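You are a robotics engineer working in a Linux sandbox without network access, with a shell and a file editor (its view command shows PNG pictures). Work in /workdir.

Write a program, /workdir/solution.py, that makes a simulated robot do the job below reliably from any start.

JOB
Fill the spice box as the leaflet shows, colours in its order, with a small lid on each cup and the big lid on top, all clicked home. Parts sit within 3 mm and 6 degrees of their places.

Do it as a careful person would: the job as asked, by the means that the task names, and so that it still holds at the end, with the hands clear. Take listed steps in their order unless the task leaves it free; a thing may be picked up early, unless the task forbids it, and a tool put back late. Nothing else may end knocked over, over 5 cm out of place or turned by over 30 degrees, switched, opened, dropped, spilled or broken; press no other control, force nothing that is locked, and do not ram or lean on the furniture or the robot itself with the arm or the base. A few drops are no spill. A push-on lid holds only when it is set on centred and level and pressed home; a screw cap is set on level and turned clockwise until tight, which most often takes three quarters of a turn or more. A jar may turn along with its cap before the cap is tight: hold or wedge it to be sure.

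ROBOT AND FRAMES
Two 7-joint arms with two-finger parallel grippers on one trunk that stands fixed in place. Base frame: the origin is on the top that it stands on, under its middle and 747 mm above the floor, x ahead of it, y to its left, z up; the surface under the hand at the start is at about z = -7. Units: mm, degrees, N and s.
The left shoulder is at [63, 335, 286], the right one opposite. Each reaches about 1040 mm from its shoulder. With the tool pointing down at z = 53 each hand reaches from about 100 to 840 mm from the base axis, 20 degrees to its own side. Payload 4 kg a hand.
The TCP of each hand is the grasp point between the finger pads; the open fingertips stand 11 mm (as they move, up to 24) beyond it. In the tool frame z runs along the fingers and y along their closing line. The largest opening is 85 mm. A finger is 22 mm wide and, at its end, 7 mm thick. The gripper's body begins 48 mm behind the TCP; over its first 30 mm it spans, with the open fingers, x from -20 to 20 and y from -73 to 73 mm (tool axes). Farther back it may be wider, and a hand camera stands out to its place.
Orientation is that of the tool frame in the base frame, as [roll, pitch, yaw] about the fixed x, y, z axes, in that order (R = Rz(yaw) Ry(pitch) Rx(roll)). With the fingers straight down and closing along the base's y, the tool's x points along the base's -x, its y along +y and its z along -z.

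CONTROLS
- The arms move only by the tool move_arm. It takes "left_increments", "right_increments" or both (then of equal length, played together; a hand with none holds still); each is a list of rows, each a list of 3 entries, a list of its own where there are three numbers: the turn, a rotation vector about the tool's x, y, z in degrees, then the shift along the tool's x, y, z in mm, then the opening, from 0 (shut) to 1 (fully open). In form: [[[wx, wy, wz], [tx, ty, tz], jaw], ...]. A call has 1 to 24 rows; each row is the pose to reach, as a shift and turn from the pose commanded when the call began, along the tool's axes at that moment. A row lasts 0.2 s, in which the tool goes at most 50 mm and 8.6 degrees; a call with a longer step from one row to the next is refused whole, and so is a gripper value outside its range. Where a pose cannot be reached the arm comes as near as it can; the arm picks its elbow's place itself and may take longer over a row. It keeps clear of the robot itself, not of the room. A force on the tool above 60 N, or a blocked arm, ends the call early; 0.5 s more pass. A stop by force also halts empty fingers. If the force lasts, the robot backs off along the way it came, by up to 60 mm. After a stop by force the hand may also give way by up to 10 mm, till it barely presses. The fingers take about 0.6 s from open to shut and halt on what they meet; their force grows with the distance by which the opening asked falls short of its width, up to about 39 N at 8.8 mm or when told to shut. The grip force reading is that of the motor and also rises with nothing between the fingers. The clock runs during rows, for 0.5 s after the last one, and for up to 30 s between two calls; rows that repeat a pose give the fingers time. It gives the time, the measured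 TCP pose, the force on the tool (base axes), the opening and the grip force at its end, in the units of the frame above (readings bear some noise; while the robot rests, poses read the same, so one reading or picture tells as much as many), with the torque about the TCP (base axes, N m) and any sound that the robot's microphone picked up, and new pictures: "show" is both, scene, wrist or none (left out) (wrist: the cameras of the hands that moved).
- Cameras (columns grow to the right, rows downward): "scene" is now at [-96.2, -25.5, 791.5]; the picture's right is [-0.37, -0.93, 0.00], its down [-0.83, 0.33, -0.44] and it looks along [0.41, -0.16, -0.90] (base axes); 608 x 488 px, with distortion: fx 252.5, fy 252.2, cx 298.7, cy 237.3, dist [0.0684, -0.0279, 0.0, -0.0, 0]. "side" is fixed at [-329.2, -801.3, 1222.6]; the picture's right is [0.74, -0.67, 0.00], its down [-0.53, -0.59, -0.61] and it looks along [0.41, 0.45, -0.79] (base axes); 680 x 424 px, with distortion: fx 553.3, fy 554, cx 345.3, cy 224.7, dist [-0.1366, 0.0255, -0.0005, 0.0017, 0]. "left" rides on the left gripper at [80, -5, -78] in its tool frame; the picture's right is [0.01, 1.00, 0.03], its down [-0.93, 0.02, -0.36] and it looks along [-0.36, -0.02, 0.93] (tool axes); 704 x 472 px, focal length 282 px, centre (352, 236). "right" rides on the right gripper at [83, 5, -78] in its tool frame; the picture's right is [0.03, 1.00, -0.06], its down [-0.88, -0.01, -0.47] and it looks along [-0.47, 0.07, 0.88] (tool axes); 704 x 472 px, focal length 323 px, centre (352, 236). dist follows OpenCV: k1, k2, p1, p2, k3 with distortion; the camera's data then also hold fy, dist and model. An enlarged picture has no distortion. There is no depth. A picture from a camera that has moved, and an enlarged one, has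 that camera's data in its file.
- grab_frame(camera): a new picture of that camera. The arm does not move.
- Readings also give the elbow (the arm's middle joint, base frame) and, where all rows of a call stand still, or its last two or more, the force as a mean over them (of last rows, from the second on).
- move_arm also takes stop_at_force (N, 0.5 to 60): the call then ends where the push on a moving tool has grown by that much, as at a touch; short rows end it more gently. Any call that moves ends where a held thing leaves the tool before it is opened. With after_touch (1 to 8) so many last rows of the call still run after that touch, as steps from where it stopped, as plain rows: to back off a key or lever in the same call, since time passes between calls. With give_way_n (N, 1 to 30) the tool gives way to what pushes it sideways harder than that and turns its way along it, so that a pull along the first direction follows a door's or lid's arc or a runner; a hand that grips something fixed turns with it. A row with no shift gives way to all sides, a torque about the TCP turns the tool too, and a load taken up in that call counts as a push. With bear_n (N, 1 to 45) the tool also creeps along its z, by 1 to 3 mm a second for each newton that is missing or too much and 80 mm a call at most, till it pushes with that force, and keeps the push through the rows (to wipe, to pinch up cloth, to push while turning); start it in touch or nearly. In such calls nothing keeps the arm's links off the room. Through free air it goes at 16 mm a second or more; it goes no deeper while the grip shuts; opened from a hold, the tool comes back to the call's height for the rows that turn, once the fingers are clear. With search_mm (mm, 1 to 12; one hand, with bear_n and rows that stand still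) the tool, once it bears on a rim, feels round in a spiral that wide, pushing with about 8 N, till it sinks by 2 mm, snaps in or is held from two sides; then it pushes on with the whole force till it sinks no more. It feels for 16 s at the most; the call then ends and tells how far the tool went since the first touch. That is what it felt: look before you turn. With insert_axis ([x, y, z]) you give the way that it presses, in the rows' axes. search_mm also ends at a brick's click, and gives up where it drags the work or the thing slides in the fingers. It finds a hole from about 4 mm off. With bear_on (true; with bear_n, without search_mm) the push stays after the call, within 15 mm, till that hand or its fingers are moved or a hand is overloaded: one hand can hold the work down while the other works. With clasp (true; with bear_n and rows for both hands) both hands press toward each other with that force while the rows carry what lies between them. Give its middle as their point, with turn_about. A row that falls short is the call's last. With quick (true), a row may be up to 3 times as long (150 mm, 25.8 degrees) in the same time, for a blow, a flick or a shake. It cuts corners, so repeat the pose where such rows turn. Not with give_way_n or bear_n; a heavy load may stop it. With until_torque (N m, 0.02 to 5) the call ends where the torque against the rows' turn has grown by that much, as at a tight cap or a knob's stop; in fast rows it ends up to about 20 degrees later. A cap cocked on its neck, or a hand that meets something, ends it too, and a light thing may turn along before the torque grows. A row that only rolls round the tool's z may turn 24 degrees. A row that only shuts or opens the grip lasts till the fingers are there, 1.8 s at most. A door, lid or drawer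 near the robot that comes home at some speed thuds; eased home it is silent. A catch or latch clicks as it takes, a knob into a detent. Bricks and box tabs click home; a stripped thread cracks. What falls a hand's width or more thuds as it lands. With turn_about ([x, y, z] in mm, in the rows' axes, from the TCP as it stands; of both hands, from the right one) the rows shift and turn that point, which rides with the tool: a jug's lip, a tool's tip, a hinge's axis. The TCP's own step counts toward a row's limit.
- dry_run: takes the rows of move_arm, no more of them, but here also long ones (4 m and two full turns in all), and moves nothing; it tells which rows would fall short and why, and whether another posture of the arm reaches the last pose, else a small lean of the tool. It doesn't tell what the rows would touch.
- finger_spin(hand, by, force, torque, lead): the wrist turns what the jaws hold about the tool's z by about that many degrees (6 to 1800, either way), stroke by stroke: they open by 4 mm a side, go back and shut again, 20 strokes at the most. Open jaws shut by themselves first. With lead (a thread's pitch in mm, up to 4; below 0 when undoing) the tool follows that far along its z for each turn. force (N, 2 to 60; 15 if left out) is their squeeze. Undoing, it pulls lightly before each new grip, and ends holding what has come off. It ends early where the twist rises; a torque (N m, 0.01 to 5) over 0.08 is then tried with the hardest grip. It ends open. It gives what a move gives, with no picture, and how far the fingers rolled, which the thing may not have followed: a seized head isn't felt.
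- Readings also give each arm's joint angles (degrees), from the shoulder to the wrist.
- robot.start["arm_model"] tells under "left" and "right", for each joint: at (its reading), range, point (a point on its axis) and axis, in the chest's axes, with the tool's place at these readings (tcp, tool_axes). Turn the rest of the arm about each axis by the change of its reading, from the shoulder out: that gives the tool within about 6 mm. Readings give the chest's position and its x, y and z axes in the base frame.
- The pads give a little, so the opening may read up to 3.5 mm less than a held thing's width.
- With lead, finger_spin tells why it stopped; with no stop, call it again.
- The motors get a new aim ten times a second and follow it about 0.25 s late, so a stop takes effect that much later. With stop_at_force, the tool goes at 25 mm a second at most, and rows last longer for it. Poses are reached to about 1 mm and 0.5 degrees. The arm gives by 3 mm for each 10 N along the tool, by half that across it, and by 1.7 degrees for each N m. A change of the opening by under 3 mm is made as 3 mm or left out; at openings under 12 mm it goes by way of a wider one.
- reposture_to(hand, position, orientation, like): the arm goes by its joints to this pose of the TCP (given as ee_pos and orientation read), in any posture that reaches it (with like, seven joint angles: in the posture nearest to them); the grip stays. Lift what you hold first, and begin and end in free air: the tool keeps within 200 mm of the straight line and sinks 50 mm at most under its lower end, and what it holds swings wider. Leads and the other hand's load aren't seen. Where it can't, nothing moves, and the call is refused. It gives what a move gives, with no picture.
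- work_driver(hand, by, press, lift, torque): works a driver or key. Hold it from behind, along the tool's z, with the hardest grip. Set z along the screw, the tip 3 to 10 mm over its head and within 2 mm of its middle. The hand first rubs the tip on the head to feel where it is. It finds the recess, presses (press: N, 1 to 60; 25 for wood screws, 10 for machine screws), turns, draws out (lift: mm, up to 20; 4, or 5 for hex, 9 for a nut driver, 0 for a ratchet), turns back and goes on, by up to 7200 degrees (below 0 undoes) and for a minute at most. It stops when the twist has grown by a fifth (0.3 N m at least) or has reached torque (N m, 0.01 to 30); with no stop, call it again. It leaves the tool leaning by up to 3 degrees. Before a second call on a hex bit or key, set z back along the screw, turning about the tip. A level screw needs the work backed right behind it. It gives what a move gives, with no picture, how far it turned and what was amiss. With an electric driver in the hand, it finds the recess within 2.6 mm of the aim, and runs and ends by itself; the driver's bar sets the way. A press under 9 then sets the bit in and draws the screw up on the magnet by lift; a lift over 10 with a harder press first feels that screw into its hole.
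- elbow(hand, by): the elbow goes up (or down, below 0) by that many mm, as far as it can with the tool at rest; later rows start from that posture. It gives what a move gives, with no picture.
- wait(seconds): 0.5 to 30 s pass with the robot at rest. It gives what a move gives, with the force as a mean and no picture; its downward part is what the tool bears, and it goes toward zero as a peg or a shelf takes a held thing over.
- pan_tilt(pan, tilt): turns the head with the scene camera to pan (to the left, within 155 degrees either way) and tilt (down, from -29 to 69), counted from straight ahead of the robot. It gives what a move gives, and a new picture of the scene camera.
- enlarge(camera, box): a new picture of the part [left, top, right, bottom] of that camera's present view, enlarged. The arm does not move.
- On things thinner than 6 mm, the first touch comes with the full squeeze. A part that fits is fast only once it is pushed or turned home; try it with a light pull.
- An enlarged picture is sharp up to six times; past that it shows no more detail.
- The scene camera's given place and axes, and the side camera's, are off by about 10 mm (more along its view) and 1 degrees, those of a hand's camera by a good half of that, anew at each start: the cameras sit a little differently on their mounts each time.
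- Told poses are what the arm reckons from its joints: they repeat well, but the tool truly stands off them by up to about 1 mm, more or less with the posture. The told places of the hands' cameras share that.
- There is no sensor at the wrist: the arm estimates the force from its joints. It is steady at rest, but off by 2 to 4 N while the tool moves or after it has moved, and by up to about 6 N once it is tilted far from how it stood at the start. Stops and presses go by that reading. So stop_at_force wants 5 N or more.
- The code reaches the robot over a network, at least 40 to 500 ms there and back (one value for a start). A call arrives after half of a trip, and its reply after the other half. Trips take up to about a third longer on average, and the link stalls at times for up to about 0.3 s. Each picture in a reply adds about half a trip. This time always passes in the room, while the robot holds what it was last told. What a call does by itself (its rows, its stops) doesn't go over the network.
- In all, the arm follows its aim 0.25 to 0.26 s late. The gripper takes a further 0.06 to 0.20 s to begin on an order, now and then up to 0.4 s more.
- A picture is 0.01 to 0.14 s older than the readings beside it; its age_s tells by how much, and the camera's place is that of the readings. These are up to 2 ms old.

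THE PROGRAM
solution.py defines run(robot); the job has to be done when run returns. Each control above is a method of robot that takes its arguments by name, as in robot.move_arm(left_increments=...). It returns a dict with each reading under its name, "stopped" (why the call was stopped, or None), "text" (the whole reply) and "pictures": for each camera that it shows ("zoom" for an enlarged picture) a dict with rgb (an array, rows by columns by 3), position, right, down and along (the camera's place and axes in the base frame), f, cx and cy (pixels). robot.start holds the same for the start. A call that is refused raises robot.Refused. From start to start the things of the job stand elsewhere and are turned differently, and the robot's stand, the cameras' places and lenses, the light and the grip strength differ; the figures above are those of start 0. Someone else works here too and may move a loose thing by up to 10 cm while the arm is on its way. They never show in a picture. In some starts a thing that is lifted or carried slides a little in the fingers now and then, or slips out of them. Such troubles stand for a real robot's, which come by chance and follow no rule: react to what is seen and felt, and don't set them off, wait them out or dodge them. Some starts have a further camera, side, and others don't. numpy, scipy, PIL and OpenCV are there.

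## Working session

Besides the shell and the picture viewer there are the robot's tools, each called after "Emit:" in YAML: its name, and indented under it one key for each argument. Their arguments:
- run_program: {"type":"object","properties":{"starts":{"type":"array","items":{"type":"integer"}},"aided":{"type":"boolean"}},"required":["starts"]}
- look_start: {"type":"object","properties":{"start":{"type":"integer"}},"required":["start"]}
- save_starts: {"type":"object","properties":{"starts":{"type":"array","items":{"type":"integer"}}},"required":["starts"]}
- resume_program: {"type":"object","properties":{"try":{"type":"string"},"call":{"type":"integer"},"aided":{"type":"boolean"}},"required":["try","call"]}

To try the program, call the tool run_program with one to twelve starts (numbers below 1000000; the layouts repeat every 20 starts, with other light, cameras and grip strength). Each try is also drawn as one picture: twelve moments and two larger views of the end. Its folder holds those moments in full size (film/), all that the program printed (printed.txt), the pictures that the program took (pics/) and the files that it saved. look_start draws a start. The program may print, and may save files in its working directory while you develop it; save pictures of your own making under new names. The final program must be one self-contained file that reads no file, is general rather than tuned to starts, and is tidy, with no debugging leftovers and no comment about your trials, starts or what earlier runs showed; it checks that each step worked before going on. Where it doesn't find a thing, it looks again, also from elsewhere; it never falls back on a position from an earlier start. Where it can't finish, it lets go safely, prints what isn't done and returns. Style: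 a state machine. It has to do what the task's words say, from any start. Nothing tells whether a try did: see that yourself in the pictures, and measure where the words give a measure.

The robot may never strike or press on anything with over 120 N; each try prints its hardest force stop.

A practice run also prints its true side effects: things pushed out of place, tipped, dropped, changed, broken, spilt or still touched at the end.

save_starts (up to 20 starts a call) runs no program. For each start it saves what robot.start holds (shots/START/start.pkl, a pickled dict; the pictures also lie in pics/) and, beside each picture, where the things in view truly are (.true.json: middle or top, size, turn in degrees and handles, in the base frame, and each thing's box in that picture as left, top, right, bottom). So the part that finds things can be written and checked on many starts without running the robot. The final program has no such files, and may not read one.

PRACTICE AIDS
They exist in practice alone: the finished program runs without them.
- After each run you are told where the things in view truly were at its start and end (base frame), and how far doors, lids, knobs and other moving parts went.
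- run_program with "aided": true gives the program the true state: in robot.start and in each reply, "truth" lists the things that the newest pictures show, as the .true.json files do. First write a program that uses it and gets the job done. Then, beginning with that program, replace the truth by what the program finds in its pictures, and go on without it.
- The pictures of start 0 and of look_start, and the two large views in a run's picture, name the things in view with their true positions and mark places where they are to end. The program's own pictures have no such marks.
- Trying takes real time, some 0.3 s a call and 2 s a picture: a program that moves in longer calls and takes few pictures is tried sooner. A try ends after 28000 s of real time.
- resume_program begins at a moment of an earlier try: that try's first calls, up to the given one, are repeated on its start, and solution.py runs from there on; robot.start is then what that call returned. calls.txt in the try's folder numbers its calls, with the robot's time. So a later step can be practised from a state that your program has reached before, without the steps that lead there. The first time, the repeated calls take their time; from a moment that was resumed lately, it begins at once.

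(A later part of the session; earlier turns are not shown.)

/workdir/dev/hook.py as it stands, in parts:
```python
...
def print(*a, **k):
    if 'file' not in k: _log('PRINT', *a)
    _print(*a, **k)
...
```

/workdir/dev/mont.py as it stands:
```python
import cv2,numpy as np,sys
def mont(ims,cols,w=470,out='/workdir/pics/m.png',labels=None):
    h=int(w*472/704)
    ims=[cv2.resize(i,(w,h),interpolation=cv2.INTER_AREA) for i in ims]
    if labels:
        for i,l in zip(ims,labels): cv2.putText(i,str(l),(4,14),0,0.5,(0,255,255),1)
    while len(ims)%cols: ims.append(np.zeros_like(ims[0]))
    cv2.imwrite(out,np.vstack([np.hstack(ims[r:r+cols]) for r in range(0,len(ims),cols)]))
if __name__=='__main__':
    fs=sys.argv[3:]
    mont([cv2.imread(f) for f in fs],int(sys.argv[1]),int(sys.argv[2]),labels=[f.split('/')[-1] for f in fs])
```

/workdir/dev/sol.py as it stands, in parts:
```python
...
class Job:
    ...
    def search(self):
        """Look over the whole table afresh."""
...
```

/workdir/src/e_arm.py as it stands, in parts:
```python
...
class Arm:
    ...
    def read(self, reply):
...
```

```bash
cd /workdir && cat src/f_world.py src/g_survey.py
```

```text
# ------------------------------------------------------ the table and ways

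LEANS = {0: 0.0, -10: 1.0, 10: 1.2, -17: 2.2, 17: 2.6, -23: 4.0, -28: 7.0}  # lean: its cost
HOVER = 50.0


def colour_code(colours):
    """Hue, saturation and brightness of white-balanced colours, as points to compare."""
    red, green, blue = (np.asarray(colours) + 0.08).T
    total = red + green + blue
    return np.column_stack([3 * (red - green) / total, 1.5 * (green - blue) / total, 0.35 * np.log(total)])


def match_colours(wanted, offered):
    """For each wanted colour, the index of the offered one that belongs to it."""
    a, b = colour_code(wanted), colour_code(offered)
    if len(a) == len(b) == 7:
        a, b = ((x - x.mean(axis=0)) / x.std(axis=0) for x in (a, b))
    return linear_sum_assignment(((a[:, None] - b[None]) ** 2).sum(axis=2))[1]


class Table:
    """What is known of the things on the table, and the free ways among them."""

    def __init__(self, arms):
        self.arms = arms
        self.height, self.scale = -5.0, 1.0
        self.sheet = None
        self.box = None
        self.loose = []
        self.packed = {}
        self.places = []
        self.ring_turn = 0.0

    def of_kind(self, *kinds):
        return [part for part in self.loose if part.kind in kinds]

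    def foot(self, part):
        return part.mark - UP * self.scale * part.kind.edge.height

    def seat(self, vessel):
        """Where the foot of a cup's or the box's lid is when it is home."""
        return vessel.mark - UP * self.scale * (COVER_PLUG if vessel.kind is BOX else LID_PLUG)

    def in_box(self, point):
        return gap(point, self.box.mark) < self.scale * BOX_RADIUS

    def place_of(self, step):
        """The point of the box's floor where the cup of a step belongs."""
        place = self.places[step]
        offset = RING_RADIUS * heading(self.ring_turn + 60.0 * (place - 1)) if place else np.zeros(3)
        return self.foot(self.box) + self.scale * (offset + UP * BOX_FLOOR)

    def pinch_height(self, kind, lean):
        """Height of the pinch point over a part's foot with the fingertips just clear of its face."""
        lean = np.radians(abs(lean))
        tip = fingertip(2 * self.scale * kind.knob_radius) - PINCH
        return self.scale * (kind.height - kind.knob_height) + 1.5 + tip * np.cos(lean) + 11 * np.sin(lean)

    def posts(self, arm, skip):
        """Obstacles as upright cylinders (x, y, radius, top)."""
        posts = [(0, 0, 60, 900), (50, 0, 45, 130)]
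        posts += [(*a.shoulder[:2], 50, 340) if a is arm else (*a.shoulder[:2], 72, 760) for a in self.arms]
        posts += [(*part.mark[:2], self.scale * part.kind.radius, self.foot(part)[2] + self.scale * part.kind.height)
                  for part in self.loose + list(self.packed.values()) if part not in skip]
        if self.box and self.box not in skip:
            posts += [(x, y, 1, z) for x, y, z in circle_points(self.box.mark, self.scale * BOX_RADIUS, 36)[:, 0]]
        return np.array(posts, float)

    def clearance(self, arm, pose, skip=(), wide=False):
        """Room between all else and the hand, with the big lid if wide. The pads may come near skipped parts."""
        centres = pose.point[..., None, :] + (HAND[:, :3] - [0, 0, PINCH]) @ np.swapaxes(arm.axes(pose), -1, -2)
        groups = [(centres[..., :4, :], HAND[:4, 3], skip), (centres[..., 4:, :], HAND[4:, 3], ())]
        if wide:
            rim = circle_points(np.zeros(3), self.scale * BOX_RADIUS, 16)[:, 0]
            groups.append((pose.point[..., None, :] + rim, 0.0, skip))
        along, rise = unit(self.sheet[2] - self.sheet[3]), unit(self.sheet[0] - self.sheet[3])
        front, width = np.cross(along, rise), np.linalg.norm(self.sheet[2] - self.sheet[3])
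        rooms = []
        for points, radii, skipped in groups:
            posts = self.posts(arm, skipped)
            beside = np.maximum(gap(points[..., None, :], posts) - posts[:, 2], 0)
            to_posts = np.hypot(beside, np.maximum(points[..., 2:] - posts[:, 3], 0)).min(axis=-1)
            local = points - self.sheet[3]
            off_sheet = [local @ front, abs(local @ along - width / 2) - width / 2, points[..., 2] - self.sheet[0, 2]]
            to_sheet = np.linalg.norm(np.maximum(off_sheet, 0), axis=0)
            to_wall = (points - self.sheet[0]) @ np.cross(along, UP)
            rooms.append((np.minimum.reduce([to_posts, to_sheet, to_wall]) - radii).min(axis=-1))
        return np.minimum.reduce(rooms)

    def stances(self, arm, lean, kind, foot):
        """Ways to hold a part whose foot is at a point, cheapest first.

        Each is (cost, pose at the part, pose to hover in and look from).
        """
        skip = [part for part in self.loose + list(self.packed.values()) if gap(part.mark, foot) < 20]
        boxed = self.in_box(foot)
        if boxed and kind is not LID:
            skip += [self.box, *self.packed.values()]
        wide = boxed and kind is COVER
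        point = foot + UP * self.pinch_height(kind, lean)
        rise = UP * max(HOVER, self.box.mark[2] + 16 - foot[2] if boxed else 0)
        twists = np.arange(-TWIST_LIMIT, TWIST_LIMIT + 1, 15.0)
        yaws = twists + bearing(point - arm.shoulder)
        back = heading(yaws) * (70.0 if wide else 2.0 * max(lean, 0))
        points = point + np.array([0 * back, rise + 0 * back, rise - back])
        poses = Pose(points, wrap(yaws - bearing(points - arm.shoulder)), lean)
        stretch, room = arm.stretch(poses), self.clearance(arm, poses, skip, wide).min(axis=0)
        fits = (stretch.min(axis=0) > WRIST_REACH[0]) & (stretch.max(axis=0) < WRIST_REACH[1]) & (room > 5)
        cost = ((twists / 110) ** 4 + 0.3 * (twists / 90) ** 2 + (np.maximum(25 - room, 0) / 10) ** 2
                + (np.maximum(275 - stretch[0], 0) / 22) ** 2 + (np.maximum(stretch[0] - 620, 0) / 55) ** 2)
        return [(cost[i], Pose(point, twists[i], lean), Pose(points[2, i], poses.twist[2, i], lean))
                for i in np.argsort(cost) if fits[i]]

    def ways(self, arm, goal, height):
        """Ways to a pose, up to a height, across and down again; those with room to spare first."""
        start, share = arm.pose, np.linspace(0, 1, 40)
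        wide = bool(arm.load and arm.load.kind is COVER)
        found = []
        for extra, pull in product((0, 50), (0, 50, -50, 110, -110)):
            points = start.point + share[:, None] * (goal.point - start.point)
            points[:, 0] -= pull * np.sin(np.pi * share)
            points[:, 2] = np.maximum(points[:, 2], height + extra)
            across = Pose(points, start.twist + share * (goal.twist - start.twist),
                          start.lean + share * (goal.lean - start.lean))
            for _ in range(30):
                stretch = arm.stretch(across)
                shift = np.clip(np.clip(stretch, *WRIST_REACH) - stretch, -15, 15)
                points += shift[:, None] * heading(bearing(points - arm.shoulder))
            room = self.clearance(arm, across, wide=wide).min()
            knots = np.column_stack([points, across.twist, across.lean])
            knots = np.vstack([[*start.point, start.twist, start.lean], knots, [*goal.point, goal.twist, goal.lean]])
            if room > 3:
                found.append((max(22 - room, 0) + 0.03 * (abs(pull) + extra), knots))
        return [knots for _, knots in sorted(found, key=lambda way: way[0])[:5]]

    def travel(self, arm, goal):
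        """Take the hand, and what it holds, over all things on the table to a pose, if there is a way."""
        hanging = self.pinch_height(arm.load.kind, arm.pose.lean) if arm.load else 15.0
        for knots in self.ways(arm, goal, self.height + self.scale * BOX_HEIGHT + 16 + hanging):
            poses = paced(arm, knots, 26.0 if arm.load else 42.0)
            if arm.can_follow(poses):
                arm.follow(poses)
                arm.raise_elbow()
                return True
        return False


def paced(arm, knots, stride):
    """Poses one row apart along knots (x, y, z, twist, lean), easing in and out."""
    steps = np.diff(knots, axis=0)
    turns = np.hypot(steps[:, 3] + wrap(np.diff(bearing(knots[:, :3] - arm.shoulder))), steps[:, 4])
    rows = np.maximum(np.linalg.norm(steps[:, :3] * [1, 1, 1.5], axis=1) / stride, turns / 7.8)
    clock = np.concatenate([[0], np.cumsum(rows + 1e-6)])
    speeds = np.concatenate([[0.3, 0.65], np.ones(max(int(np.ceil(clock[-1] - 1.9)), 0)), [0.65, 0.3]])
    times = np.cumsum(speeds) / speeds.sum() * clock[-1]
    values = np.column_stack([np.interp(times, clock, column) for column in knots.T])
    return [Pose(v[:3], v[3], v[4]) for v in values]


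# ------------------------------------------------------------------ survey

# Poses round the shoulder: radius, angle, height, twist, lean.
OVERVIEWS = ((310, 25, 225, 0, 12), (350, -10, 240, 0, 10), (310, -62, 215, 0, 5))
CROSS_VIEWS = ((290, -15, 150, -85, 12), (300, 15, 160, 60, 5))
FAR_VIEWS = ((300, 70, 230, 0, 5), (470, 25, 220, 0, 12), (260, 20, 200, 0, -15), (260, -30, 200, 0, -15),
             (270, -85, 230, 0, -5), (400, -40, 200, 45, 10), (450, -45, 180, -45, 10), (330, 0, 160, -30, 15))
PLACE_TOLERANCE = 2.0
FLAT = 0.035
GLARE = 0.13


def spice_colour(part, scale):
    """Colour of a cup's filling, relative to its steel rim, from the steepest views."""
    rim = part.mark + UP * scale * (CUP_HEIGHT - part.kind.edge.height)
    views = sorted((c.view for c in part.sightings), key=lambda view: unit(rim - view.place)[2])
    colours = []
    for view in views[:3]:
        middle = view.along_ray(rim - UP * 4, rim[2])
        radii = [2, 5, 8, 11, 13] if part.kind is CUP else [14, 16, 18]
        points = circle_points(middle, scale * np.array(radii), 24)
        filling = view.sample(view.rgb, points)[view.sees(points)]
        steel = view.sample(view.rgb, circle_points(rim, scale * CUP_RADIUS - np.linspace(0, 1.5, 5))).reshape(-1, 3)
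        steel = steel[np.argsort(steel.min(axis=1))[-40:]].mean(axis=0)
        if len(filling):
            colours.append(np.median(filling, axis=0) / steel)
    return np.maximum(np.median(colours, axis=0) - GLARE, 0) / (1 - GLARE)


def locate(view, part, scale):
    """Correct a part's place from a close view of it; tell by how much."""
    circles = find_edges(view, part.mark, 10, part.kind.edge, scale, 0.07, 2, 0.25)
    circles = [c for c in circles if c.contrast > 0.15 and c.support > 0.35 * c.visible]
    if not circles:
        raise Setback(f"the {part.kind.name} is not where it was")
    before, part.mark = part.mark, circles[0].centre
    return gap(before, part.mark)


class Survey:
    """Finds the leaflet and the parts, and calibrates the cameras on them."""

    def __init__(self, robot, table):
        self.robot, self.table = robot, table
        self.head = Camera("scene", 10.0, 1.2)
        self.wide = None
        self.leaflet = None
        self.colours = None
        self.views = []

    def turn_head(self, pan, tilt):
        self.wide = View(self.robot.pan_tilt(pan=pan, tilt=tilt)["pictures"]["scene"], self.head)

    def head_view(self, points):
        reply = self.robot.enlarge(camera="scene", box=self.wide.frame(np.array(points, float)))
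        return View(reply["pictures"]["zoom"], self.head)

    def head_views(self):
        return [self.head_view([[110, -90 * side, 0], [110, 520 * side, 0], [560, 0, 60]]) for side in (1, -1)]

    def read_leaflet(self):
        """Learn the colour and the place in the box that go with each step."""
        for pan, tilt in ((0, 58), (-12, 54), (12, 54), (0, 62)):
            self.turn_head(pan, tilt)
            corners, match = spot_sheet(self.head_view([[400, 440, 0], [400, -500, 0], [780, 0, 270]]))
            if match < 0.45:
                continue
            middle = corners.mean(axis=0)
            try:
                self.leaflet = Leaflet(self.head_view(middle + 1.15 * (corners - middle)), corners)
            except cv2.error:
                continue
            if self.leaflet.match > 0.45:
                self.colours = self.leaflet.step_colours()
                self.table.places = match_colours(self.colours, self.leaflet.place_colours()).tolist()
                self.table.sheet = self.leaflet.corners(self.table.height)
                return
        raise Setback("the leaflet was not found")

    def park(self, arm):
        """Take an arm out to its own side, clear of the work and of the other arm."""
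        if not (arm.parked or self.table.travel(arm, arm.around(*PARK))):
            arm.slide(at_height(arm.pose.point, PARK[2]))
        arm.rest()

    def get_to(self, arm, pose):
        """Go to a pose to look from, if there is room and a way."""
        roomy = self.table.clearance(arm, pose) > 25 and WRIST_REACH[0] < arm.stretch(pose) < WRIST_REACH[1]
        return roomy and self.table.travel(arm, pose)

    def tour(self, arm, poses):
        """Views from those of the poses that the arm can get to."""
        views = []
        arm.opening = FULL_OPENING
        for pose in (arm.around(*pose) for pose in poses):
            if self.get_to(arm, pose):
                views.append(arm.look())
        self.park(arm)
        return views

    def candidates(self, kind, views, spread, within):
        """Possible parts of a kind on the table, the best attested first."""
        table, circles = self.table, []
        z = table.height + table.scale * kind.edge.height + (0 if kind is BOX else 3)
        toward_robot = np.cross(unit(table.sheet[2] - table.sheet[3]), UP)
        for view in views:
            aim = view.along_ray(view.place + view.axes[:, 2], z)
            middle = np.array([290, np.clip(aim[1], -350, 350), z])
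            for circle in sightings(view, kind, middle, 340, table.scale, spread):
                on_sheet = cv2.pointPolygonTest(view.project(table.sheet), view.project(circle.centre).tolist(), False) > 0
                if not on_sheet or (circle.centre - table.sheet[3]) @ toward_robot > 10:
                    circles.append(circle)
        return gather(kind, circles, within)

    def trace(self, part, views):
        """Collect a part's sightings afresh, from where it is believed to be."""
        kind, scale = part.kind, self.table.scale
        circles = (fit_edge(view, part.mark, kind.edge, scale) for view in views)
        found = [c for c in circles if c and c.support > 0.5 and looks_like(kind, c, scale)
                 and abs(c.radius - scale * kind.edge.radius) < 1.5]
        part.sightings = found or part.sightings

    def look_from_all_sides(self):
        """Views of the box and the trays, varied enough to calibrate the cameras."""
        table = self.table
        views = self.head_views()
        boxes = self.candidates(BOX, views + [self.head_view([[110, 250, 0], [560, -300, 60]])], 0.13, 25)
        table.box = boxes[0] if boxes else None
        middle = table.box.mark if boxes else table.sheet[2:].mean(axis=0) - [180, 0, 0]
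        for arm in table.arms:
            radius, angle = gap(middle, arm.shoulder), arm.outward * bearing(middle - arm.shoulder)
            round_box = ((radius, angle, 210, 0, 15), (radius - 20, angle, 155, 100, 0),
                         (radius - 60, angle, 135, -45, -15), (radius - 20, angle, 155, -100, 0))
            views += self.tour(arm, OVERVIEWS + round_box + CROSS_VIEWS)
        return views

    def calibrate(self, views):
        """Fit the cameras' mounts, the kit's scale and the table's height."""
        table = self.table
        parts = [part for kind, count in ((BOX, 1), (COVER, 1), (CUP, 7))
                 for part in self.candidates(kind, views, 0.14, 22)[:count]]
        if not parts or parts[0].kind is not BOX:
            raise Setback("the box was not found")
        table.box = parts[0]
        for stage, slack in enumerate((10.0, 0.5, 0.2)):
            adjust(parts, [self.head] + [arm.camera for arm in table.arms], table.scale, slack)
            for view in views:
                view.remount()
            table.scale = np.median([c.radius_at(table.box.mark) for c in table.box.sightings]) / BOX_RADIUS
            table.height = table.foot(table.box)[2]
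            table.sheet = self.sheet_corners()
            if stage == 0:
                parts += self.candidates(LID, views, 0.12, 10)[:7]
            for part in parts:
                self.trace(part, views)
        table.ring_turn = bearing(table.sheet[3] - table.sheet[2]) - 90

    def sheet_corners(self):
        self.leaflet.view.remount()
        return self.leaflet.corners(self.table.height)

    def settle(self, part, views):
        """Place a part where its lines of sight meet, on the table or on a tray."""
        table = self.table
        usual = table.height + table.scale * part.kind.edge.height + (0 if part.kind is BOX else 0.7 * TRAY_FLOOR)
        for _ in range(2):
            part.mark = least_squares(
                lambda mark: np.append([ray_miss(c, mark) / 0.4 for c in part.sightings], (mark[2] - usual) / 3),
                part.mark, loss="soft_l1").x
            self.trace(part, views)

    def look_again(self, poses):
        """Fresh views from the head and from both hands."""
        for arm in self.table.arms:
            self.park(arm)
        return self.head_views() + [view for arm in self.table.arms for view in self.tour(arm, poses)]

    def find_box(self, views):
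        """Learn where the box stands now; tell how far it has moved."""
        boxes = self.candidates(BOX, views, 0.05, 10)
        if not boxes:
            raise Setback("the box was not found")
        self.settle(boxes[0], views)
        box = self.table.box
        before, box.mark = box.mark, at_height(boxes[0].mark, box.mark[2])
        return gap(before, box.mark)

    def look_into_box(self, arm):
        """A view of the box from straight above."""
        table = self.table
        arm.opening = FULL_OPENING
        outward = bearing(table.box.mark - arm.shoulder)
        for lean, twist in product((10, -10), (np.clip(arm.pose.twist, -90, 90), 0, 60, -60, 120, -120)):
            point = table.box.mark + UP * 105 - (30 + lean) * heading(outward + twist)
            pose = Pose(point, outward + twist - bearing(point - arm.shoulder), lean)
            if self.get_to(arm, pose):
                return arm.look_closely(circle_points(table.box.mark, table.scale * BOX_RADIUS + 12))
        raise Setback("no view into the box")

    def review_box(self, view, turned=False):
        """Measure the packed cups against the box. Those off their places count as loose again."""
        table = self.table
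        locate(view, table.box, table.scale)
        middle = table.foot(table.box) + UP * table.scale * (BOX_FLOOR + CUP_HEIGHT)
        rims = [c.centre for c in find_edges(view, middle, 68, CUP.edge, table.scale, 0.03, 12, 0.4)]

        def nearest(step):
            return min(rims + [np.full(3, 1e4)], key=lambda rim: gap(rim, table.place_of(step)))

        def misfit(turn):
            table.ring_turn = turn
            return sum(min(gap(nearest(step), table.place_of(step)), 10.0) ** 2 for step in table.packed)

        if turned:
            table.ring_turn = min(table.ring_turn + np.array(sorted(np.arange(-180, 180, 0.5), key=abs)),
                                  key=lambda turn: round(misfit(turn), 3))
        missing = []
        for step, jar in list(table.packed.items()):
            off = gap(nearest(step), table.place_of(step))
            if off > 20:
                missing.append(table.packed.pop(step))
                continue
            jar.mark = at_height(nearest(step), middle[2] + table.scale * (JAR.edge.height - CUP_HEIGHT))
            if off > PLACE_TOLERANCE:
                table.loose.append(table.packed.pop(step))
        return not missing

    def take_stock(self, views):
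        """List the loose parts that the views show; tell whether none is missing."""
        table = self.table
        self.views = views
        offered = [part for kind in (COVER, JAR, CUP, LID)
                   for part in self.candidates(kind, views, 0.12 if kind in (LID, JAR) else 0.06, 10)]
        for part in offered:
            self.settle(part, views)
        found = []
        for part in sorted(offered, key=lambda p: 1.5 - 2 * len(p.sightings) if p.kind is JAR else -len(p.sightings)):
            others = found + list(table.packed.values())
            apart = all(gap(part.mark, other.mark) > 0.9 * table.scale * (part.kind.radius + other.kind.radius)
                        for other in others)
            own = [c for c in part.sightings if all(np.linalg.norm(ray_miss(c, other.mark)) > 4 for other in others)]
            if apart and own and -4 < table.foot(part)[2] - table.height < 10:
                found.append(part)
        steps = [step for step in range(7) if step not in table.packed]
        cups = [part for part in found if part.kind in (CUP, JAR)][:len(steps)]
        self.name_cups(cups, steps)
        open_cups = len(steps) - sum(cup.kind is JAR for cup in cups)
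        lids = [part for part in found if part.kind is LID][:open_cups]
        table.loose = cups + lids + [part for part in found if part.kind is COVER][:1]
        return len(table.loose) == len(steps) + open_cups + 1

    def name_cups(self, cups, steps):
        """Give each cup its step: the one it had if it stands where it stood, else by its colour."""
        for known in self.table.of_kind(CUP, JAR):
            for cup in cups:
                if gap(cup.mark, known.mark) < 12 and known.step in steps:
                    cup.step = known.step
        steps = [step for step in steps if step not in [cup.step for cup in cups]]
        cups = [cup for cup in cups if cup.step is None]
        if cups:
            matches = match_colours([spice_colour(cup, self.table.scale) for cup in cups], self.colours[steps])
            for cup, index in zip(cups, matches):
                cup.step = steps[index]

    def free_spots(self, near, radius):
        """Flat places with room for a part of that radius, nearest first."""
        table, spots = self.table, []
        posts = table.posts(None, ())
        for x, y in product(range(140, 461, 20), range(-460, 461, 20)):
            spot = np.array([x, y, table.height + TRAY_FLOOR])
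            if (gap(spot, posts) - posts[:, 2]).min() > radius + 18 and not table.in_box(spot):
                steepest = sorted(self.views, key=lambda view: unit(spot - view.place)[2])[:5]
                looks = [roughness(view, spot, radius + 8) for view in steepest]
                looks = [rough for rough, seen in looks if seen > 0.99]
                if looks and np.median(looks) < FLAT:
                    spots.append(spot)
        return sorted(spots, key=lambda spot: gap(spot, near))
```

```bash
cd /workdir && cat dev/exp1.py; echo ------; cat dev/hook.py; echo -----; cat dev/hook2.py dev/hook3.py; cat dev/ed.py; ls runs | tail -12; cat dev/cen.py
```

```text
np.set_printoptions(precision=1,suppress=True,linewidth=200)
def run(robot):
    arm=Arm(robot,'left'); arm.opening=0
    p0=arm.pose.point.copy(); ax=arm.tool.copy(); x=unit(at_height(ax[:,0],0)); y=ax[:,1]
    def tr():
        T=robot.grab_frame(camera='left')['truth']
        n=lambda k:min((t for t in T if k in t['name']),key=lambda t:gap(t['centre'],arm.tcp))
        d=at_height(np.array(n('small')['centre'])-n('cup')['centre'],0); return np.array([d@x,d@y]),n('small')['tilt'],n('small')['foot_top_z'],n('cup')['centre']
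    for dx,dy in ((-1.7,-1.9),(2.3,2.1),(6.3,-1.9),(2.3,-5.9)):
        p=p0+dx*x+dy*y; arm.slide(p,ax,3); print('offset',dx,dy,tr())
        F0,M0=arm.force,np.array(arm.reply['left_moment'])
        arm.feel_down(p-UP*20,ax,1.5,20)
        for i in range(4):
            arm.slide(arm.pose.point-UP*2.5,step=1)
            F,M=arm.force-F0,1000*(np.array(arm.reply['left_moment'])-M0)
            M=M+np.cross(arm.tcp-(arm.pose.point-UP*15),F)
            r=np.cross(UP,M)/F[2]
            print('  z %.1f'%(arm.pose.point[2]-p0[2]),F,'r',np.array([r@x,r@y]),arm.clicked)
            if arm.clicked: break
        print('  ',tr())
        if arm.clicked: break
        arm.slide(p,ax,3)

    if not arm.clicked:
        p=p0-2*x; arm.slide(p,ax,3); print('search from',tr()); arm.feel_down(p-UP*20,ax,1.5,20)
        arm.play([(arm.pose.point,arm.tool)]*10,bear_n=30,search_mm=5); print([l for l in arm.reply['text'].splitlines() if not l.startswith(('right','chest','head','left_j','left_el'))],tr())
------


# ======================= development logging only =======================
import pickle as _pk, traceback as _tb, time as _time
np.set_printoptions(precision=2, suppress=True, linewidth=200)
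_LOG = open('log.txt', 'w'); _N = [0]; _TR = {'t': []}; _META = []
def _log(*a): print(f'[{_N[0]}]', *a, file=_LOG, flush=True)
class _Spy:
    def __init__(s, r): s._r = r; s.start = r.start; s.Refused = r.Refused; s.last = r.start; _TR['t'] = r.start.get('truth', [])
    def __getattr__(s, n):
        f = getattr(s._r, n)
        def g(**k):
            r = f(**k); _N[0] += 1
            if n == 'dry_run':
                if 'fall short' in r['text']: _log('   DRY', r['text'][:260])
                return r
            if 'left_ee_pos' in r: s.last = r
            if r.get('pictures'):
                if 'truth' in r: _TR['t'] = r['truth']
                _META.append((_N[0], n, k.get('camera'), {c: dict(p, rgb=cv2.imencode('.png', p['rgb'])[1]) for c, p in r['pictures'].items()},
                              {a: b for a, b in s.last.items() if a not in ('pictures', 'truth', 'text')}, r.get('truth'), _TR.get('state')))
            ex = [x[:150] for x in r['text'].split('\n') if not x.startswith(('left_', 'right_', 'time_s', 'chest', 'head ')) and 'joints allow' not in x and 'its own' not in x]
            if n in ('move_arm', 'elbow', 'reposture_to'):
                h = k.get('hand') or ('left' if 'left_increments' in k else 'right')
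                _log('      .', n[:4], h[0], len(k.get(h + '_increments', [])), r['time_s'], r[h + '_ee_pos'], 'F', r[h + '_contact_force'], 'w', r[h + '_grip_width'], 'J', [int(x) for x in r[h + '_joint angles']], ' '.join(ex).replace('the force on the tool changed by as much as was asked', 'TOUCH').split('; the commanded')[0])
            return r
        return g
def _near(p, d=20):
    return [(t['name'][:9], t['centre'][:2], t['foot_top_z'], t['tilt']) for t in _TR['t'] if gap(t['centre'], p) < d]
def _wrap(cls, name, before=None, after=None):
    if not hasattr(cls, name): return
    f = getattr(cls, name)
    def g(self, *a, **k):
        c = before(self, *a, **k) if before else None
        r = f(self, *a, **k)
        if after: after(self, r, c, *a, **k)
        return r
    g.__name__ = name
    setattr(cls, name, g)
def _state(n):
    def b(s, *a, **k): _TR['state'] = n; _log('STATE', n)
    return b
_STATES = 'clear_view look_round recover choose pick close_cup pack relay close_box check_box search finish nudge put_aside check_cover'.split()
for _n in _STATES: _wrap(Job, _n, _state(_n))
def _stock(s, r, c, *a, **k):
    t = s.table
    _log('scale', round(t.scale * 175, 2), 'table', round(t.height, 2), 'places', t.places, 'box', t.box.mark, 'mounts', [x.camera.mount for x in t.arms] + [s.head.mount], 'complete', r)
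    for p in t.loose: _log('   part', p.kind.name, p.step, p.mark, len(p.sightings), _near(p.mark))
_wrap(Survey, 'take_stock', None, _stock)
_wrap(Job, 'choose', None, lambda s, r, c: _log('  plan', s.arm.side, s.lean, s.part.kind.name, s.part.mark, s.after_pick.__name__))
_wrap(Job, 'pinch_for', None, lambda s, r, c, f: _log('  aim tcp', r - PINCH * s.axes[:, 2], 'foot', f))
def _rev(s, r, c, *a, **k):
    t = s.table
    _log('  review', r, t.box.mark, 'turn %.1f' % t.ring_turn, 'off', {p.step: round(float(gap(p.mark, t.place_of(p.step))), 1) for p in c})
_wrap(Survey, 'review_box', lambda s, *a, **k: list(s.table.packed.values()), _rev)
_locate = locate
def locate(view, p, scale):
    was = p.mark.copy()
    cs = find_edges(view, p.mark, 10, p.kind.edge, scale, 0.07, 2, 0.1)
    try: return _locate(view, p, scale)
    finally: _log('  locate', p.kind.name, 'was', was, 'now', p.mark, *['r %.2f sup %.2f/%.2f con %.2f' % (c.radius / scale, c.support, c.visible, c.contrast) for c in cs[:1]], _near(p.mark)[:2])
_sag = shift_in_fingers
def shift_in_fingers(view, kind, mark, scale):
    r = _sag(view, kind, mark, scale); _log('  inhand', kind.name, mark, _near(mark, 12)); _log('  sag %.2f match %.2f sway %.2f' % (-r[0][2], r[1], r[0] @ view.tool[:, 1]), kind.name); return r
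_mc = match_colours
def match_colours(a, b):
    r = _mc(a, b); _log('  colours', np.round(np.array(a, float), 3).tolist(), '|', np.round(np.array(b, float), 3).tolist(), '|', r.tolist()); return r
_run = run
_print = print
def print(*a, **k):
    if 'file' not in k: _log('PRINT', *a)
    _print(*a, **k)
def run(robot):
    t = _time.time()
    try: _run(_Spy(robot))
    except Exception: _log(_tb.format_exc()); raise
    finally:
        _log('real', _time.time() - t, 'cpu', _time.process_time()); _pk.dump(_META, open('meta.pkl', 'wb'))
-----
def ed(p,*pairs):
    p='/workdir/src/'+p; s=open(p).read()
    for a,b in zip(pairs[::2],pairs[1::2]):
        assert s.count(a)==1,(p,s.count(a),a[:70])
        s=s.replace(a,b)
    open(p,'w').write(s)
019_start31
019_start32
019_start33
019_start34
019_start35
019_start36
019_start37
019_start38
019_start39
020_start39
021_start39
022_start39
from common import *
import re
out=[]
for f in sys.argv[2:]:
    R=Run(f); views=R.calibrated(True); R.survey.take_stock(views); t=R.table; s=t.scale
    L=open(f+'/log.txt').read(); blks=re.split(r'STATE ',L)
    T0=R.truth(); tb=[x for x in T0 if 'box' in x['name']][0]
    lev=[t.foot(p)[2]-t.height for p in t.loose]
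    print(f[-2:],len(t.loose),'tab %.1f'%(t.height-tb['foot_top_z'][0]),'lev',np.round(sorted(lev),1)[[0,1,2,3,-2,-1]],flush=True)
    for a,b in zip(blks,blks[1:]):
        if not(a.startswith('pick') and b.startswith('close_cup')): continue
        ns=[int(x) for x in re.findall(r'\[(\d+)\] +locate cup',b)]
        if len(ns)<2: continue
        vec=lambda x:np.array(x.replace(',',' ').split(),float)
        n0,was=re.search(r'\[(\d+)\] +locate small lid was \[([^\]]*)\]',a).groups()
        lid=min(t.of_kind(LID),key=lambda p:gap(p.mark,vec(was)))
        if gap(lid.mark,vec(was))>5: continue
        cup=min(t.of_kind(CUP),key=lambda p:gap(p.mark,vec(re.search(r'locate cup was \[([^\]]*)\]',b)[1])))
        v0=R.at(int(n0)); locate(v0,lid,s)
        tcp=vec(re.findall(r'\. move \w \d+ \S+ \[([^\]]*)\]',a)[-1])
        vh,v1=R.at(int(re.search(r'\[(\d+)\] +inhand',b)[1])),R.at(ns[1])
        mark=(lid.mark-tcp)@v0.tool*[1,0,1]
        held=vh.tcp+vh.tool@mark
        try: locate(v1,cup,s)
        except Setback: print('FAIL',f,ns,cup.mark,[(c.centre,c.support,c.visible,c.contrast) for c in find_edges(v1,cup.mark,10,CUP.edge,s,.07,2,.1)],re.findall('locate cup(.{100})',b)[1]); continue
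        c=fit_edge(v1,cup.mark,CUP.edge,s)
        near=lambda k:min((x for x in v1.truth if k in x['name']),key=lambda x:gap(x['centre'],v1.tcp))
        d=np.array(near('small')['centre'][:2])-near('cup')['centre'][:2]-(v1.tcp+v1.tool@mark-cup.mark)[:2]
        dz=near('small')['foot_top_z'][1]-.5-near('cup')['foot_top_z'][1]-(v1.tcp+v1.tool@mark-cup.mark)[2]
        best=max((sag_in_fingers(vh,LID,held+k*vh.tool[:,1],s)[::-1]+(k,) for k in (0,)),key=lambda r:r[0]) if 'sag_in_fingers' in globals() else None
        if best: match,sag,sway=best
        else:
            sh,match=shift_in_fingers(vh,LID,held,s); sag,sway=-sh[2],sh@vh.tool[:,1]
        out.append((int(f[-2:].lstrip('t')),ns[1],np.degrees(np.arcsin(v1.tool[2,0])),d@unit(v1.tool[:2,0]),d@v1.tool[:2,1],dz,sag,sway,match,c.radius/s-CUP_RADIUS))
np.save(sys.argv[1],out)
```

```bash
cd /workdir && cat src/c_leaflet.py; cat dev/common.py; ls dev
```

```text
# ----------------------------------------------------------------- leaflet

# The printed layout, in thousandths of the sheet's width from its top left corner.
SHEET = np.array([1000.0, 707.0])
SHEET_CORNERS = SHEET * [[0, 0], [1, 0], [1, 1], [0, 1]]
PANEL_COLUMNS, PANEL_ROWS = (20, 260, 500, 740, 980), (71, 277, 484, 690)
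TOP_VIEW, TOP_VIEW_RING = np.array([800.0, 601.0]), 52.0
SHEET_WIDTH, SHEET_LEAN = 420.0, 30.0


def panel_corner(number):
    """Top right corner of the panel of a numbered step."""
    row, column = divmod(number - 1, 4)
    return np.array([PANEL_COLUMNS[column + 1], PANEL_ROWS[row]])


def sheet_pattern():
    """How dark the sheet is printed, whatever the colours' order."""
    ink = np.zeros(SHEET[::-1].astype(int), np.float32)
    for number in range(1, 10):
        x, y = panel_corner(number).tolist()
        cv2.rectangle(ink, (x - 240, y), (x, y + 206), 0.3, 3)
        cv2.rectangle(ink, (x - 235, y + 4), (x - 218, y + 37), 0.55, -1)
        cv2.rectangle(ink, (x - (130 if 1 < number < 9 else 66), y + 3), (x - 3, y + 44), 0.12, -1)
        if number < 9:
            cv2.ellipse(ink, (x - 24, y + 22), (15, 19), 0, 0, 360, 0.5, -1)
        drop, radius = (128, 66) if number in (3, 9) else (126, 70)
        cv2.ellipse(ink, (x - 120, y + drop), (radius - 1, radius + 2), 0, 0, 360, 0.25, -1)
    cv2.rectangle(ink, (260, 484), (620, 690), 0.3, 3)
    cv2.rectangle(ink, (620, 484), (980, 690), 0.3, 3)
    cv2.ellipse(ink, (440, 592), (86, 90), 0, 0, 360, 0.45, -1)
    cv2.circle(ink, tuple(TOP_VIEW.astype(int).tolist()), 82, 0.45, -1)
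    cv2.rectangle(ink, (32, 14), (376, 57), 0.4, -1)
    cv2.rectangle(ink, (626, 490), (817, 510), 0.35, -1)
    return ink


def band_pass(image, fine, coarse):
    return cv2.GaussianBlur(image, (0, 0), fine) - cv2.GaussianBlur(image, (0, 0), coarse)


def ink_of(grey, width):
    """Darkness of marks up to that many pixels wide against what surrounds them."""
    paper = cv2.morphologyEx(grey, cv2.MORPH_CLOSE, np.ones((width, width), np.uint8))
    return (paper - grey) / (paper + 10.0)


def transformed(matrix, points):
    points = np.asarray(points, float)
    return cv2.perspectiveTransform(points.reshape(-1, 1, 2), matrix).reshape(points.shape)


def spot_sheet(view):
    """The sheet's four corners in space, roughly, and how well it matches there."""
    shrink = 8
    pattern = band_pass(sheet_pattern(), shrink, 60)[::shrink, ::shrink]
    cell = shrink * SHEET_WIDTH / SHEET[0]
    across, height = np.meshgrid(np.arange(-620, 620, cell), np.arange(380, -80, -cell))
    grey = cv2.GaussianBlur(view.rgb.mean(axis=2), (0, 0), 0.8)
    best, corners = 0.0, None
    for yaw, distance in product(range(-24, 25, 3), range(390, 671, 35)):
        rise = heading(yaw) * np.sin(np.radians(SHEET_LEAN)) + UP * np.cos(np.radians(SHEET_LEAN))
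        plane = [distance, 0, 0] + across[..., None] * heading(yaw - 90) + height[..., None] * rise
        ink = band_pass(ink_of(view.sample(grey, plane), 25), 0.8, 60 / shrink)
        _, score, _, (x, y) = cv2.minMaxLoc(cv2.matchTemplate(ink, pattern, cv2.TM_CCOEFF_NORMED))
        if score > best:
            best = score
            corners = plane[y, x] + SHEET_CORNERS * cell / shrink @ [heading(yaw - 90), -rise]
    return corners, best


class Leaflet:
    """The sheet as laid over one view, given its rough corners."""

    def __init__(self, view, corners):
        self.view = view
        self.to_picture = cv2.getPerspectiveTransform(SHEET_CORNERS.astype(np.float32), view.project(corners))
        pattern, grey = sheet_pattern(), view.rgb.mean(axis=2)
        criteria = (cv2.TERM_CRITERIA_COUNT | cv2.TERM_CRITERIA_EPS, 40, 1e-5)
        for blur, shrink in ((14, 4), (7, 4), (3, 2)):
            flat = cv2.warpPerspective(grey, self.to_picture, pattern.shape[::-1],
                                       flags=cv2.INTER_LINEAR | cv2.WARP_INVERSE_MAP)
            images = [np.ascontiguousarray(band_pass(image, blur, 6 * blur)[::shrink, ::shrink])
                      for image in (pattern, ink_of(flat, 191))]
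            self.match, warp = cv2.findTransformECC(
                *images, np.eye(3, dtype=np.float32), cv2.MOTION_HOMOGRAPHY, criteria, None, 1)
            grow = np.diag([shrink, shrink, 1.0])
            self.to_picture = self.to_picture @ grow @ warp @ np.linalg.inv(grow)

    def colour(self, spots, paper):
        """Median colour at spots of the sheet, relative to a bare place on it."""
        patch = np.array(list(product(range(-3, 4), repeat=2)))
        medians = []
        for points in (spots, paper + 4 * patch):
            pixels = transformed(self.to_picture, points)[None].astype(np.float32)
            medians.append(np.median(cv2.remap(self.view.rgb, pixels, None, cv2.INTER_LINEAR)[0], axis=0))
        return medians[0] / np.maximum(medians[1], 1.0)

    def step_colours(self):
        """Colour of the cup of each of the steps 2 to 8."""
        disc = circle_points(np.zeros(3), [2, 4, 6], 12)[..., :2].reshape(-1, 2)
        return np.array([self.colour(panel_corner(n) + [-24, 17] + disc, panel_corner(n) + [-24, 70])
                         for n in range(2, 9)])

    def place_colours(self):
        """Colours seen from above: the middle, then the ring anticlockwise from the top."""
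        disc = circle_points(np.zeros(3), [3, 7, 11, 15], 12)[..., :2].reshape(-1, 2)
        round_knob = circle_points(np.zeros(3), [17.5, 19], 24)[..., :2].reshape(-1, 2)
        places = [round_knob] + [disc + TOP_VIEW_RING * heading(-90.0 - 60 * k)[:2] for k in range(6)]
        return np.array([self.colour(TOP_VIEW + spots, TOP_VIEW + [125, 0]) for spots in places])

    def corners(self, table):
        """The corners in space, given that the lower edge rests on the table."""
        view = self.view
        lens = np.array([[view.f, 0, view.middle[0]], [0, view.f, view.middle[1]], [0, 0, 1]])
        rays = np.column_stack([SHEET_CORNERS, np.ones(4)]) @ (view.axes @ np.linalg.solve(lens, self.to_picture)).T
        return view.place + rays * (table - view.place[2]) / rays[2:, 2].mean()


import sys,pickle,glob,json,time,types
sys.path.insert(0,'/workdir/dev')
from mont import mont
def load(*parts):
    src=''.join(open(f).read() for f in sorted(glob.glob('/workdir/src/*.py')) if not parts or f.split('/')[-1][0] in parts)
    open('/workdir/dev/sol.py','w').write(src)
load()
from sol import *
np.set_printoptions(precision=2,suppress=True,linewidth=170)
class FakeArm:
    def __init__(s,h): s.mount=np.zeros(6); s.side=h
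    def set(s,r):
        h=s.side; s.tcp=np.array(r[h+'_ee_pos']); s.tool=Rotation.from_euler('xyz',r[h+'_orientation'],degrees=True).as_matrix(); s.width=r[h+'_grip_width']; return s
def draw(v,cs,im=None,col=(0,255,0)):
    if im is None: im=(v.rgb[...,::-1]*(0.6+0.4*v.free[...,None])+(1-v.free[...,None])*[40,0,0]).astype('u1').copy()
    for c in cs:
        p=v.project(circle_points(c.centre,c.radius)[:,0])
        for q in p[::3]: cv2.circle(im,(int(round(q[0])),int(round(q[1]))),1,col,-1)
        cv2.putText(im,'%.2f'%c.support,tuple(int(x) for x in p[0]),0,0.45,col,1)
    return im

class Run:
    """Offline access to a run's pictures."""
    def __init__(s, folder):
        import re
        s.folder=folder; s.meta=pickle.load(open(folder+'/meta.pkl','rb'))
        start=pickle.load(open('/workdir/shots/0/start.pkl','rb'))
        s.robot=types.SimpleNamespace(start=start,Refused=KeyError,grab_frame=lambda camera:start)
        s.arms={h:Arm(s.robot,h) for h in ('left','right')}
        s.table=Table(list(s.arms.values())); s.survey=Survey(s.robot,s.table)
        s.cams={'scene':s.survey.head,**{h:a.camera for h,a in s.arms.items()}}
    def view(s,i):
        n,call,cam,pics,rd,truth,state=s.meta[i]
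        name,p=list(pics.items())[0]
        cam=cam or name
        p=dict(p,rgb=cv2.imdecode(p['rgb'],1))
        v=View(p,s.cams[cam],None if cam=='scene' else FakeArm(cam).set(rd))
        v.n,v.call,v.cam,v.truth,v.state,v.rd=n,call,cam,truth,state,rd
        return v
    def at(s,n): return s.view([m[0] for m in s.meta].index(n))
    def first_views(s): return [s.view(i) for i,m in enumerate(s.meta) if m[6]=='look_round']
    def truth(s):
        out=[]
        for m in s.meta:
            if m[6]=='look_round':
                for t in m[5] or []:
                    if not any(o['name']==t['name'] and gap(o['centre'],t['centre'])<3 for o in out): out.append(t)
        return out
    def leaflet(s):
        V=s.first_views(); sv=s.survey
        corners,match=spot_sheet(V[1]); sv.leaflet=Leaflet(V[2],corners); sv.colours=sv.leaflet.step_colours()
        s.table.places=match_colours(sv.colours,sv.leaflet.place_colours()).tolist(); s.table.sheet=sv.leaflet.corners(s.table.height)
        return V[3:5]+V[6:]
    def calibrated(s,fresh=False):
        import os
        f=s.folder+'/cal.pkl'
        views=s.leaflet(); t=s.table
        if os.path.exists(f) and not fresh:
            m,t.scale,t.height,t.sheet,mark,t.ring_turn=pickle.load(open(f,'rb')); t.box=Part(BOX,mark)
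            for c in m: s.cams[c].mount=m[c]
            for v in views: v.remount()
        else:
            s.survey.calibrate(views)
            pickle.dump(({c:x.mount for c,x in s.cams.items()},t.scale,t.height,t.sheet,t.box.mark,t.ring_turn),open(f,'wb'))
        return views

def logged(folder):
    """A Run with the calibration that its log tells."""
    import re
    R=Run(folder); t=R.table
    l=[l for l in open(folder+'/log.txt') if '] scale ' in l][0]
    t.scale=float(re.search(r'scale (\S+)',l)[1])/175; t.height=float(re.search(r'table (\S+)',l)[1])
    t.box=Part(BOX,np.array(re.search(r'box \[([^\]]*)\]',l)[1].split(),float))
    ms=re.findall(r'array\(\[([^\]]*)\]',l)
    for h,m in zip(('left','right','scene'),ms): R.cams[h].mount=np.array(m.split(','),float)
    return R
a.pkl
a1.npy
b.pkl
b1.npy
build.sh
c1.npy
calerr.py
cen.py
cen2.py
col.py
collect1.py
common.py
ctx.sh
ed.py
events.py
exp1.py
hook.py
hook2.py
hook3.py
joints.py
lg.sh
lib0.py
mem.py
mont.py
off.py
p.sh
reach.py
scatter.py
show.py
sol.py
st.py
st2.py
st3.py
t1.py
t10.py
t2.py
t3.py
t4.py
t5.py
t6.py
t7.py
t8.py
t9.py
tr.py
```

```bash
cd /workdir && cat > dev/touch.py <<'E'
import re,sys,glob,numpy as np
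vec=lambda x:np.array(x.replace(',',' ').split(),float)
for f in sorted(glob.glob('/workdir/runs/01[1239]_*')):
    try: L=open(f+'/log.txt').read()
    except: continue
    out=[]
    for b in re.split(r'STATE ',L):
        if not b.startswith(('close_cup','close_box')): continue
        m=re.search(r'aim tcp \[([^\]]*)\]',b)
        if not m: continue
        aim=vec(m[1]); rows=re.findall(r'\. move \w \d+ \S+ \[([^\]]*)\] F \[([^\]]*)\].*?J \[[^\]]*\](.*)',b[m.end():])
        t=[vec(p)[2]-aim[2] for p,F,x in rows if 'TOUCH' in x]
        Fm=max(vec(F)[2] for p,F,x in rows)
        ck=any('heard' in x for p,F,x in rows)
        out.append('%.1f/%d%s'%(t[-1] if t else np.nan,Fm,'' if ck else '!'))
    print(f[-2:],' '.join(out))
E
python3 dev/touch.py
```

```text
10 6.2/33 0.8/20 0.5/21 -0.1/27 0.9/31 0.4/34 2.4/26 1.1/20
11 
12 
13 
14 
15 
16 
17 3.4/31 1.1/31 0.7/30 4.4/43 -0.0/33 2.1/30 2.0/38 4.9/37
18 
19 
t9 -1.2/0 0.6/1 2.2/6 2.2/0 0.6/2 -0.4/0 0.3/0 0.7/17
11 -1.0/1 -0.1/0 0.6/0 2.8/2 1.4/1 0.3/2 -1.3/0 -0.7/0
12 0.2/1 0.1/0 0.1/1 0.6/1 0.1/1 0.3/1 0.9/9 1.3/25
13 1.6/20 1.8/25 2.3/26 2.1/22 1.3/24 1.1/21 0.8/25 1.5/35
14 -0.4/15 2.7/13 0.6/10 4.0/11 0.6/13 3.1/12 1.0/11 0.9/17
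15 0.8/25 0.7/23 0.9/29 2.3/20 1.2/27 1.2/22 -1.2/28 1.2/23
16 0.7/22 2.4/16 0.7/19 1.8/15 1.9/14 0.8/21 2.2/18 1.9/40
18 1.6/0 2.9/0 -0.4/0 0.2/0 1.4/1 2.1/0 1.4/1 1.4/16
19 1.5/42 2.9/39 1.1/34 3.1/37 0.2/38 1.0/34 1.7/40 0.5/36
20 0.4/17 1.7/14 1.5/16 2.1/12 1.5/21 1.3/17 1.8/17 1.1/39
21 1.4/23 2.2/20 1.7/15 2.0/13 1.8/14 1.9/14 2.3/19 1.0/29
22 2.1/14 1.4/25 1.1/16 1.4/11 0.9/14 2.2/16 1.1/22 1.7/34
23 0.4/39 1.1/25 1.4/27 1.4/28 1.0/32 -0.4/32 1.5/26 0.9/42
24 2.9/34 1.2/22 1.3/13 1.8/29 1.0/24 0.4/21 0.9/36 0.8/29
25 0.5/1 0.3/0 -0.1/1 2.0/2 0.8/2 0.7/0 -0.6/12 1.4/42
26 1.5/21 0.4/17 1.9/12 2.5/19 2.2/14 1.2/17 1.2/13 1.3/9
27 -0.3/40 1.6/31 0.5/23 0.7/27 1.7/35 2.8/32 2.7/40 1.4/40
28 0.9/11 0.2/7 -0.1/11 -0.1/7 -0.9/7 2.4/14 2.3/9 0.3/27
29 2.8/17 2.8/16 1.2/17 4.1/11 1.0/17 2.0/12 1.0/14 2.5/26
30 1.4/32 1.1/31 1.1/37 1.4/41 1.5/28 1.2/35 1.7/33 1.9/22
31 2.9/24 1.4/21 2.1/27 3.8/28 1.1/38 1.6/22 2.5/35 1.4/22
32 2.4/34 -0.0/40 1.1/38 1.8/33 1.8/41 1.4/37 2.2/35 1.1/10
33 2.3/30 1.5/27 2.4/38 3.8/23 2.4/35 1.5/34 1.6/35 -0.9/38
34 0.9/34 2.1/31 0.7/33 1.5/35 1.1/35 1.1/37 0.3/40 0.4/9
35 0.9/20 1.2/24 1.6/19 0.2/13 1.8/11 0.9/19 1.0/15 1.4/26
36 0.8/17 2.9/15 0.7/20 1.9/10 2.5/16 0.9/19 0.6/21 1.3/12
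37 0.2/23 2.4/20 3.0/24 0.8/25 -0.4/29 2.0/25 2.9/16 1.5/35
38 2.0/1 -0.1/1 -0.7/0 1.4/10 -0.3/1 0.6/1 0.9/1 1.2/36
39 3.0/14 7.1/55! 7.1/55! 4.1/16 1.5/20 4.8/21 3.5/16 5.7/13 2.6/14 1.9/38
```

```bash
cd /workdir && tail -3 runs/022_start39/printed.txt | cut -c1-900; grep -n "STATE\|PRINT" runs/019_start39/log.txt | head -30; cat dev/lg.sh
```

```text
   (array([-0.2, -5. ]), 2, [38.0, 63.0], [200.0, 505.0, 20.0])
search from (array([-4.4,  0.9]), 2, [46.0, 70.0], [200.0, 505.0, 21.0])
['time_s: 361.2', 'left_ee_pos: [203.8, 506.6, 68.4]', 'left_orientation: [-179.6, 9.5, 51.2]', 'left_contact_force: [-1.0, 1.1, 1.1]', 'left_mean force: [0.24, -1.01, 8.75]', 'left_moment: [-0.03, -0.12, -0.03]', 'left_grip_width: 13.2', 'left_gripper_force: 29.0', "left joints allow a turn about the tool's z of: [270.0, -270.0]", 'the left tool went since the first touch: [2.4, 2.6, -4.7]', 'heard: snap', 'stopped in row 10 (left hand): it sank and bears again, or is held from two sides; the commanded pose is now the measured one'] (array([0., 0.]), 0, [35.0, 58.0], [201.0, 503.0, 21.0])
1:[0] STATE clear_view
12:[12] STATE look_round
58:[83] STATE choose
60:[83] STATE pick
70:[93] STATE close_cup
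85:[106] STATE pack
89:[110] PRINT pack: the box is not where it was
90:[110] STATE recover
93:[112] STATE put_aside
99:[118] STATE search
137:[164] STATE choose
139:[164] STATE pick
150:[176] STATE pack
164:[188] STATE check_box
168:[191] STATE choose
170:[191] STATE pick
178:[199] STATE close_cup
200:[219] PRINT close_cup: the lid did not click onto the cup
201:[219] STATE recover
204:[221] STATE put_aside
211:[228] STATE search
249:[276] STATE choose
251:[276] STATE pick
264:[290] STATE close_cup
287:[311] PRINT close_cup: the lid did not click onto the cup
288:[311] STATE recover
291:[313] STATE put_aside
298:[320] STATE search
335:[367] STATE choose
337:[367] STATE pick
#!/bin/bash
# log lines of a run between two call numbers
awk -v a=$2 -v b=$3 '{n=substr($1,2)+0} n>=a && n<=b' $1/log.txt | sed 's/J \[[^]]*\]//; s/stopped in row//; s/(left hand)://; s/(right hand)://; s/\.0\([],]\)/\1/g; s/  */ /g; s/hand out of reach.*/OOR/' | cut -c1-${4:-170}
```

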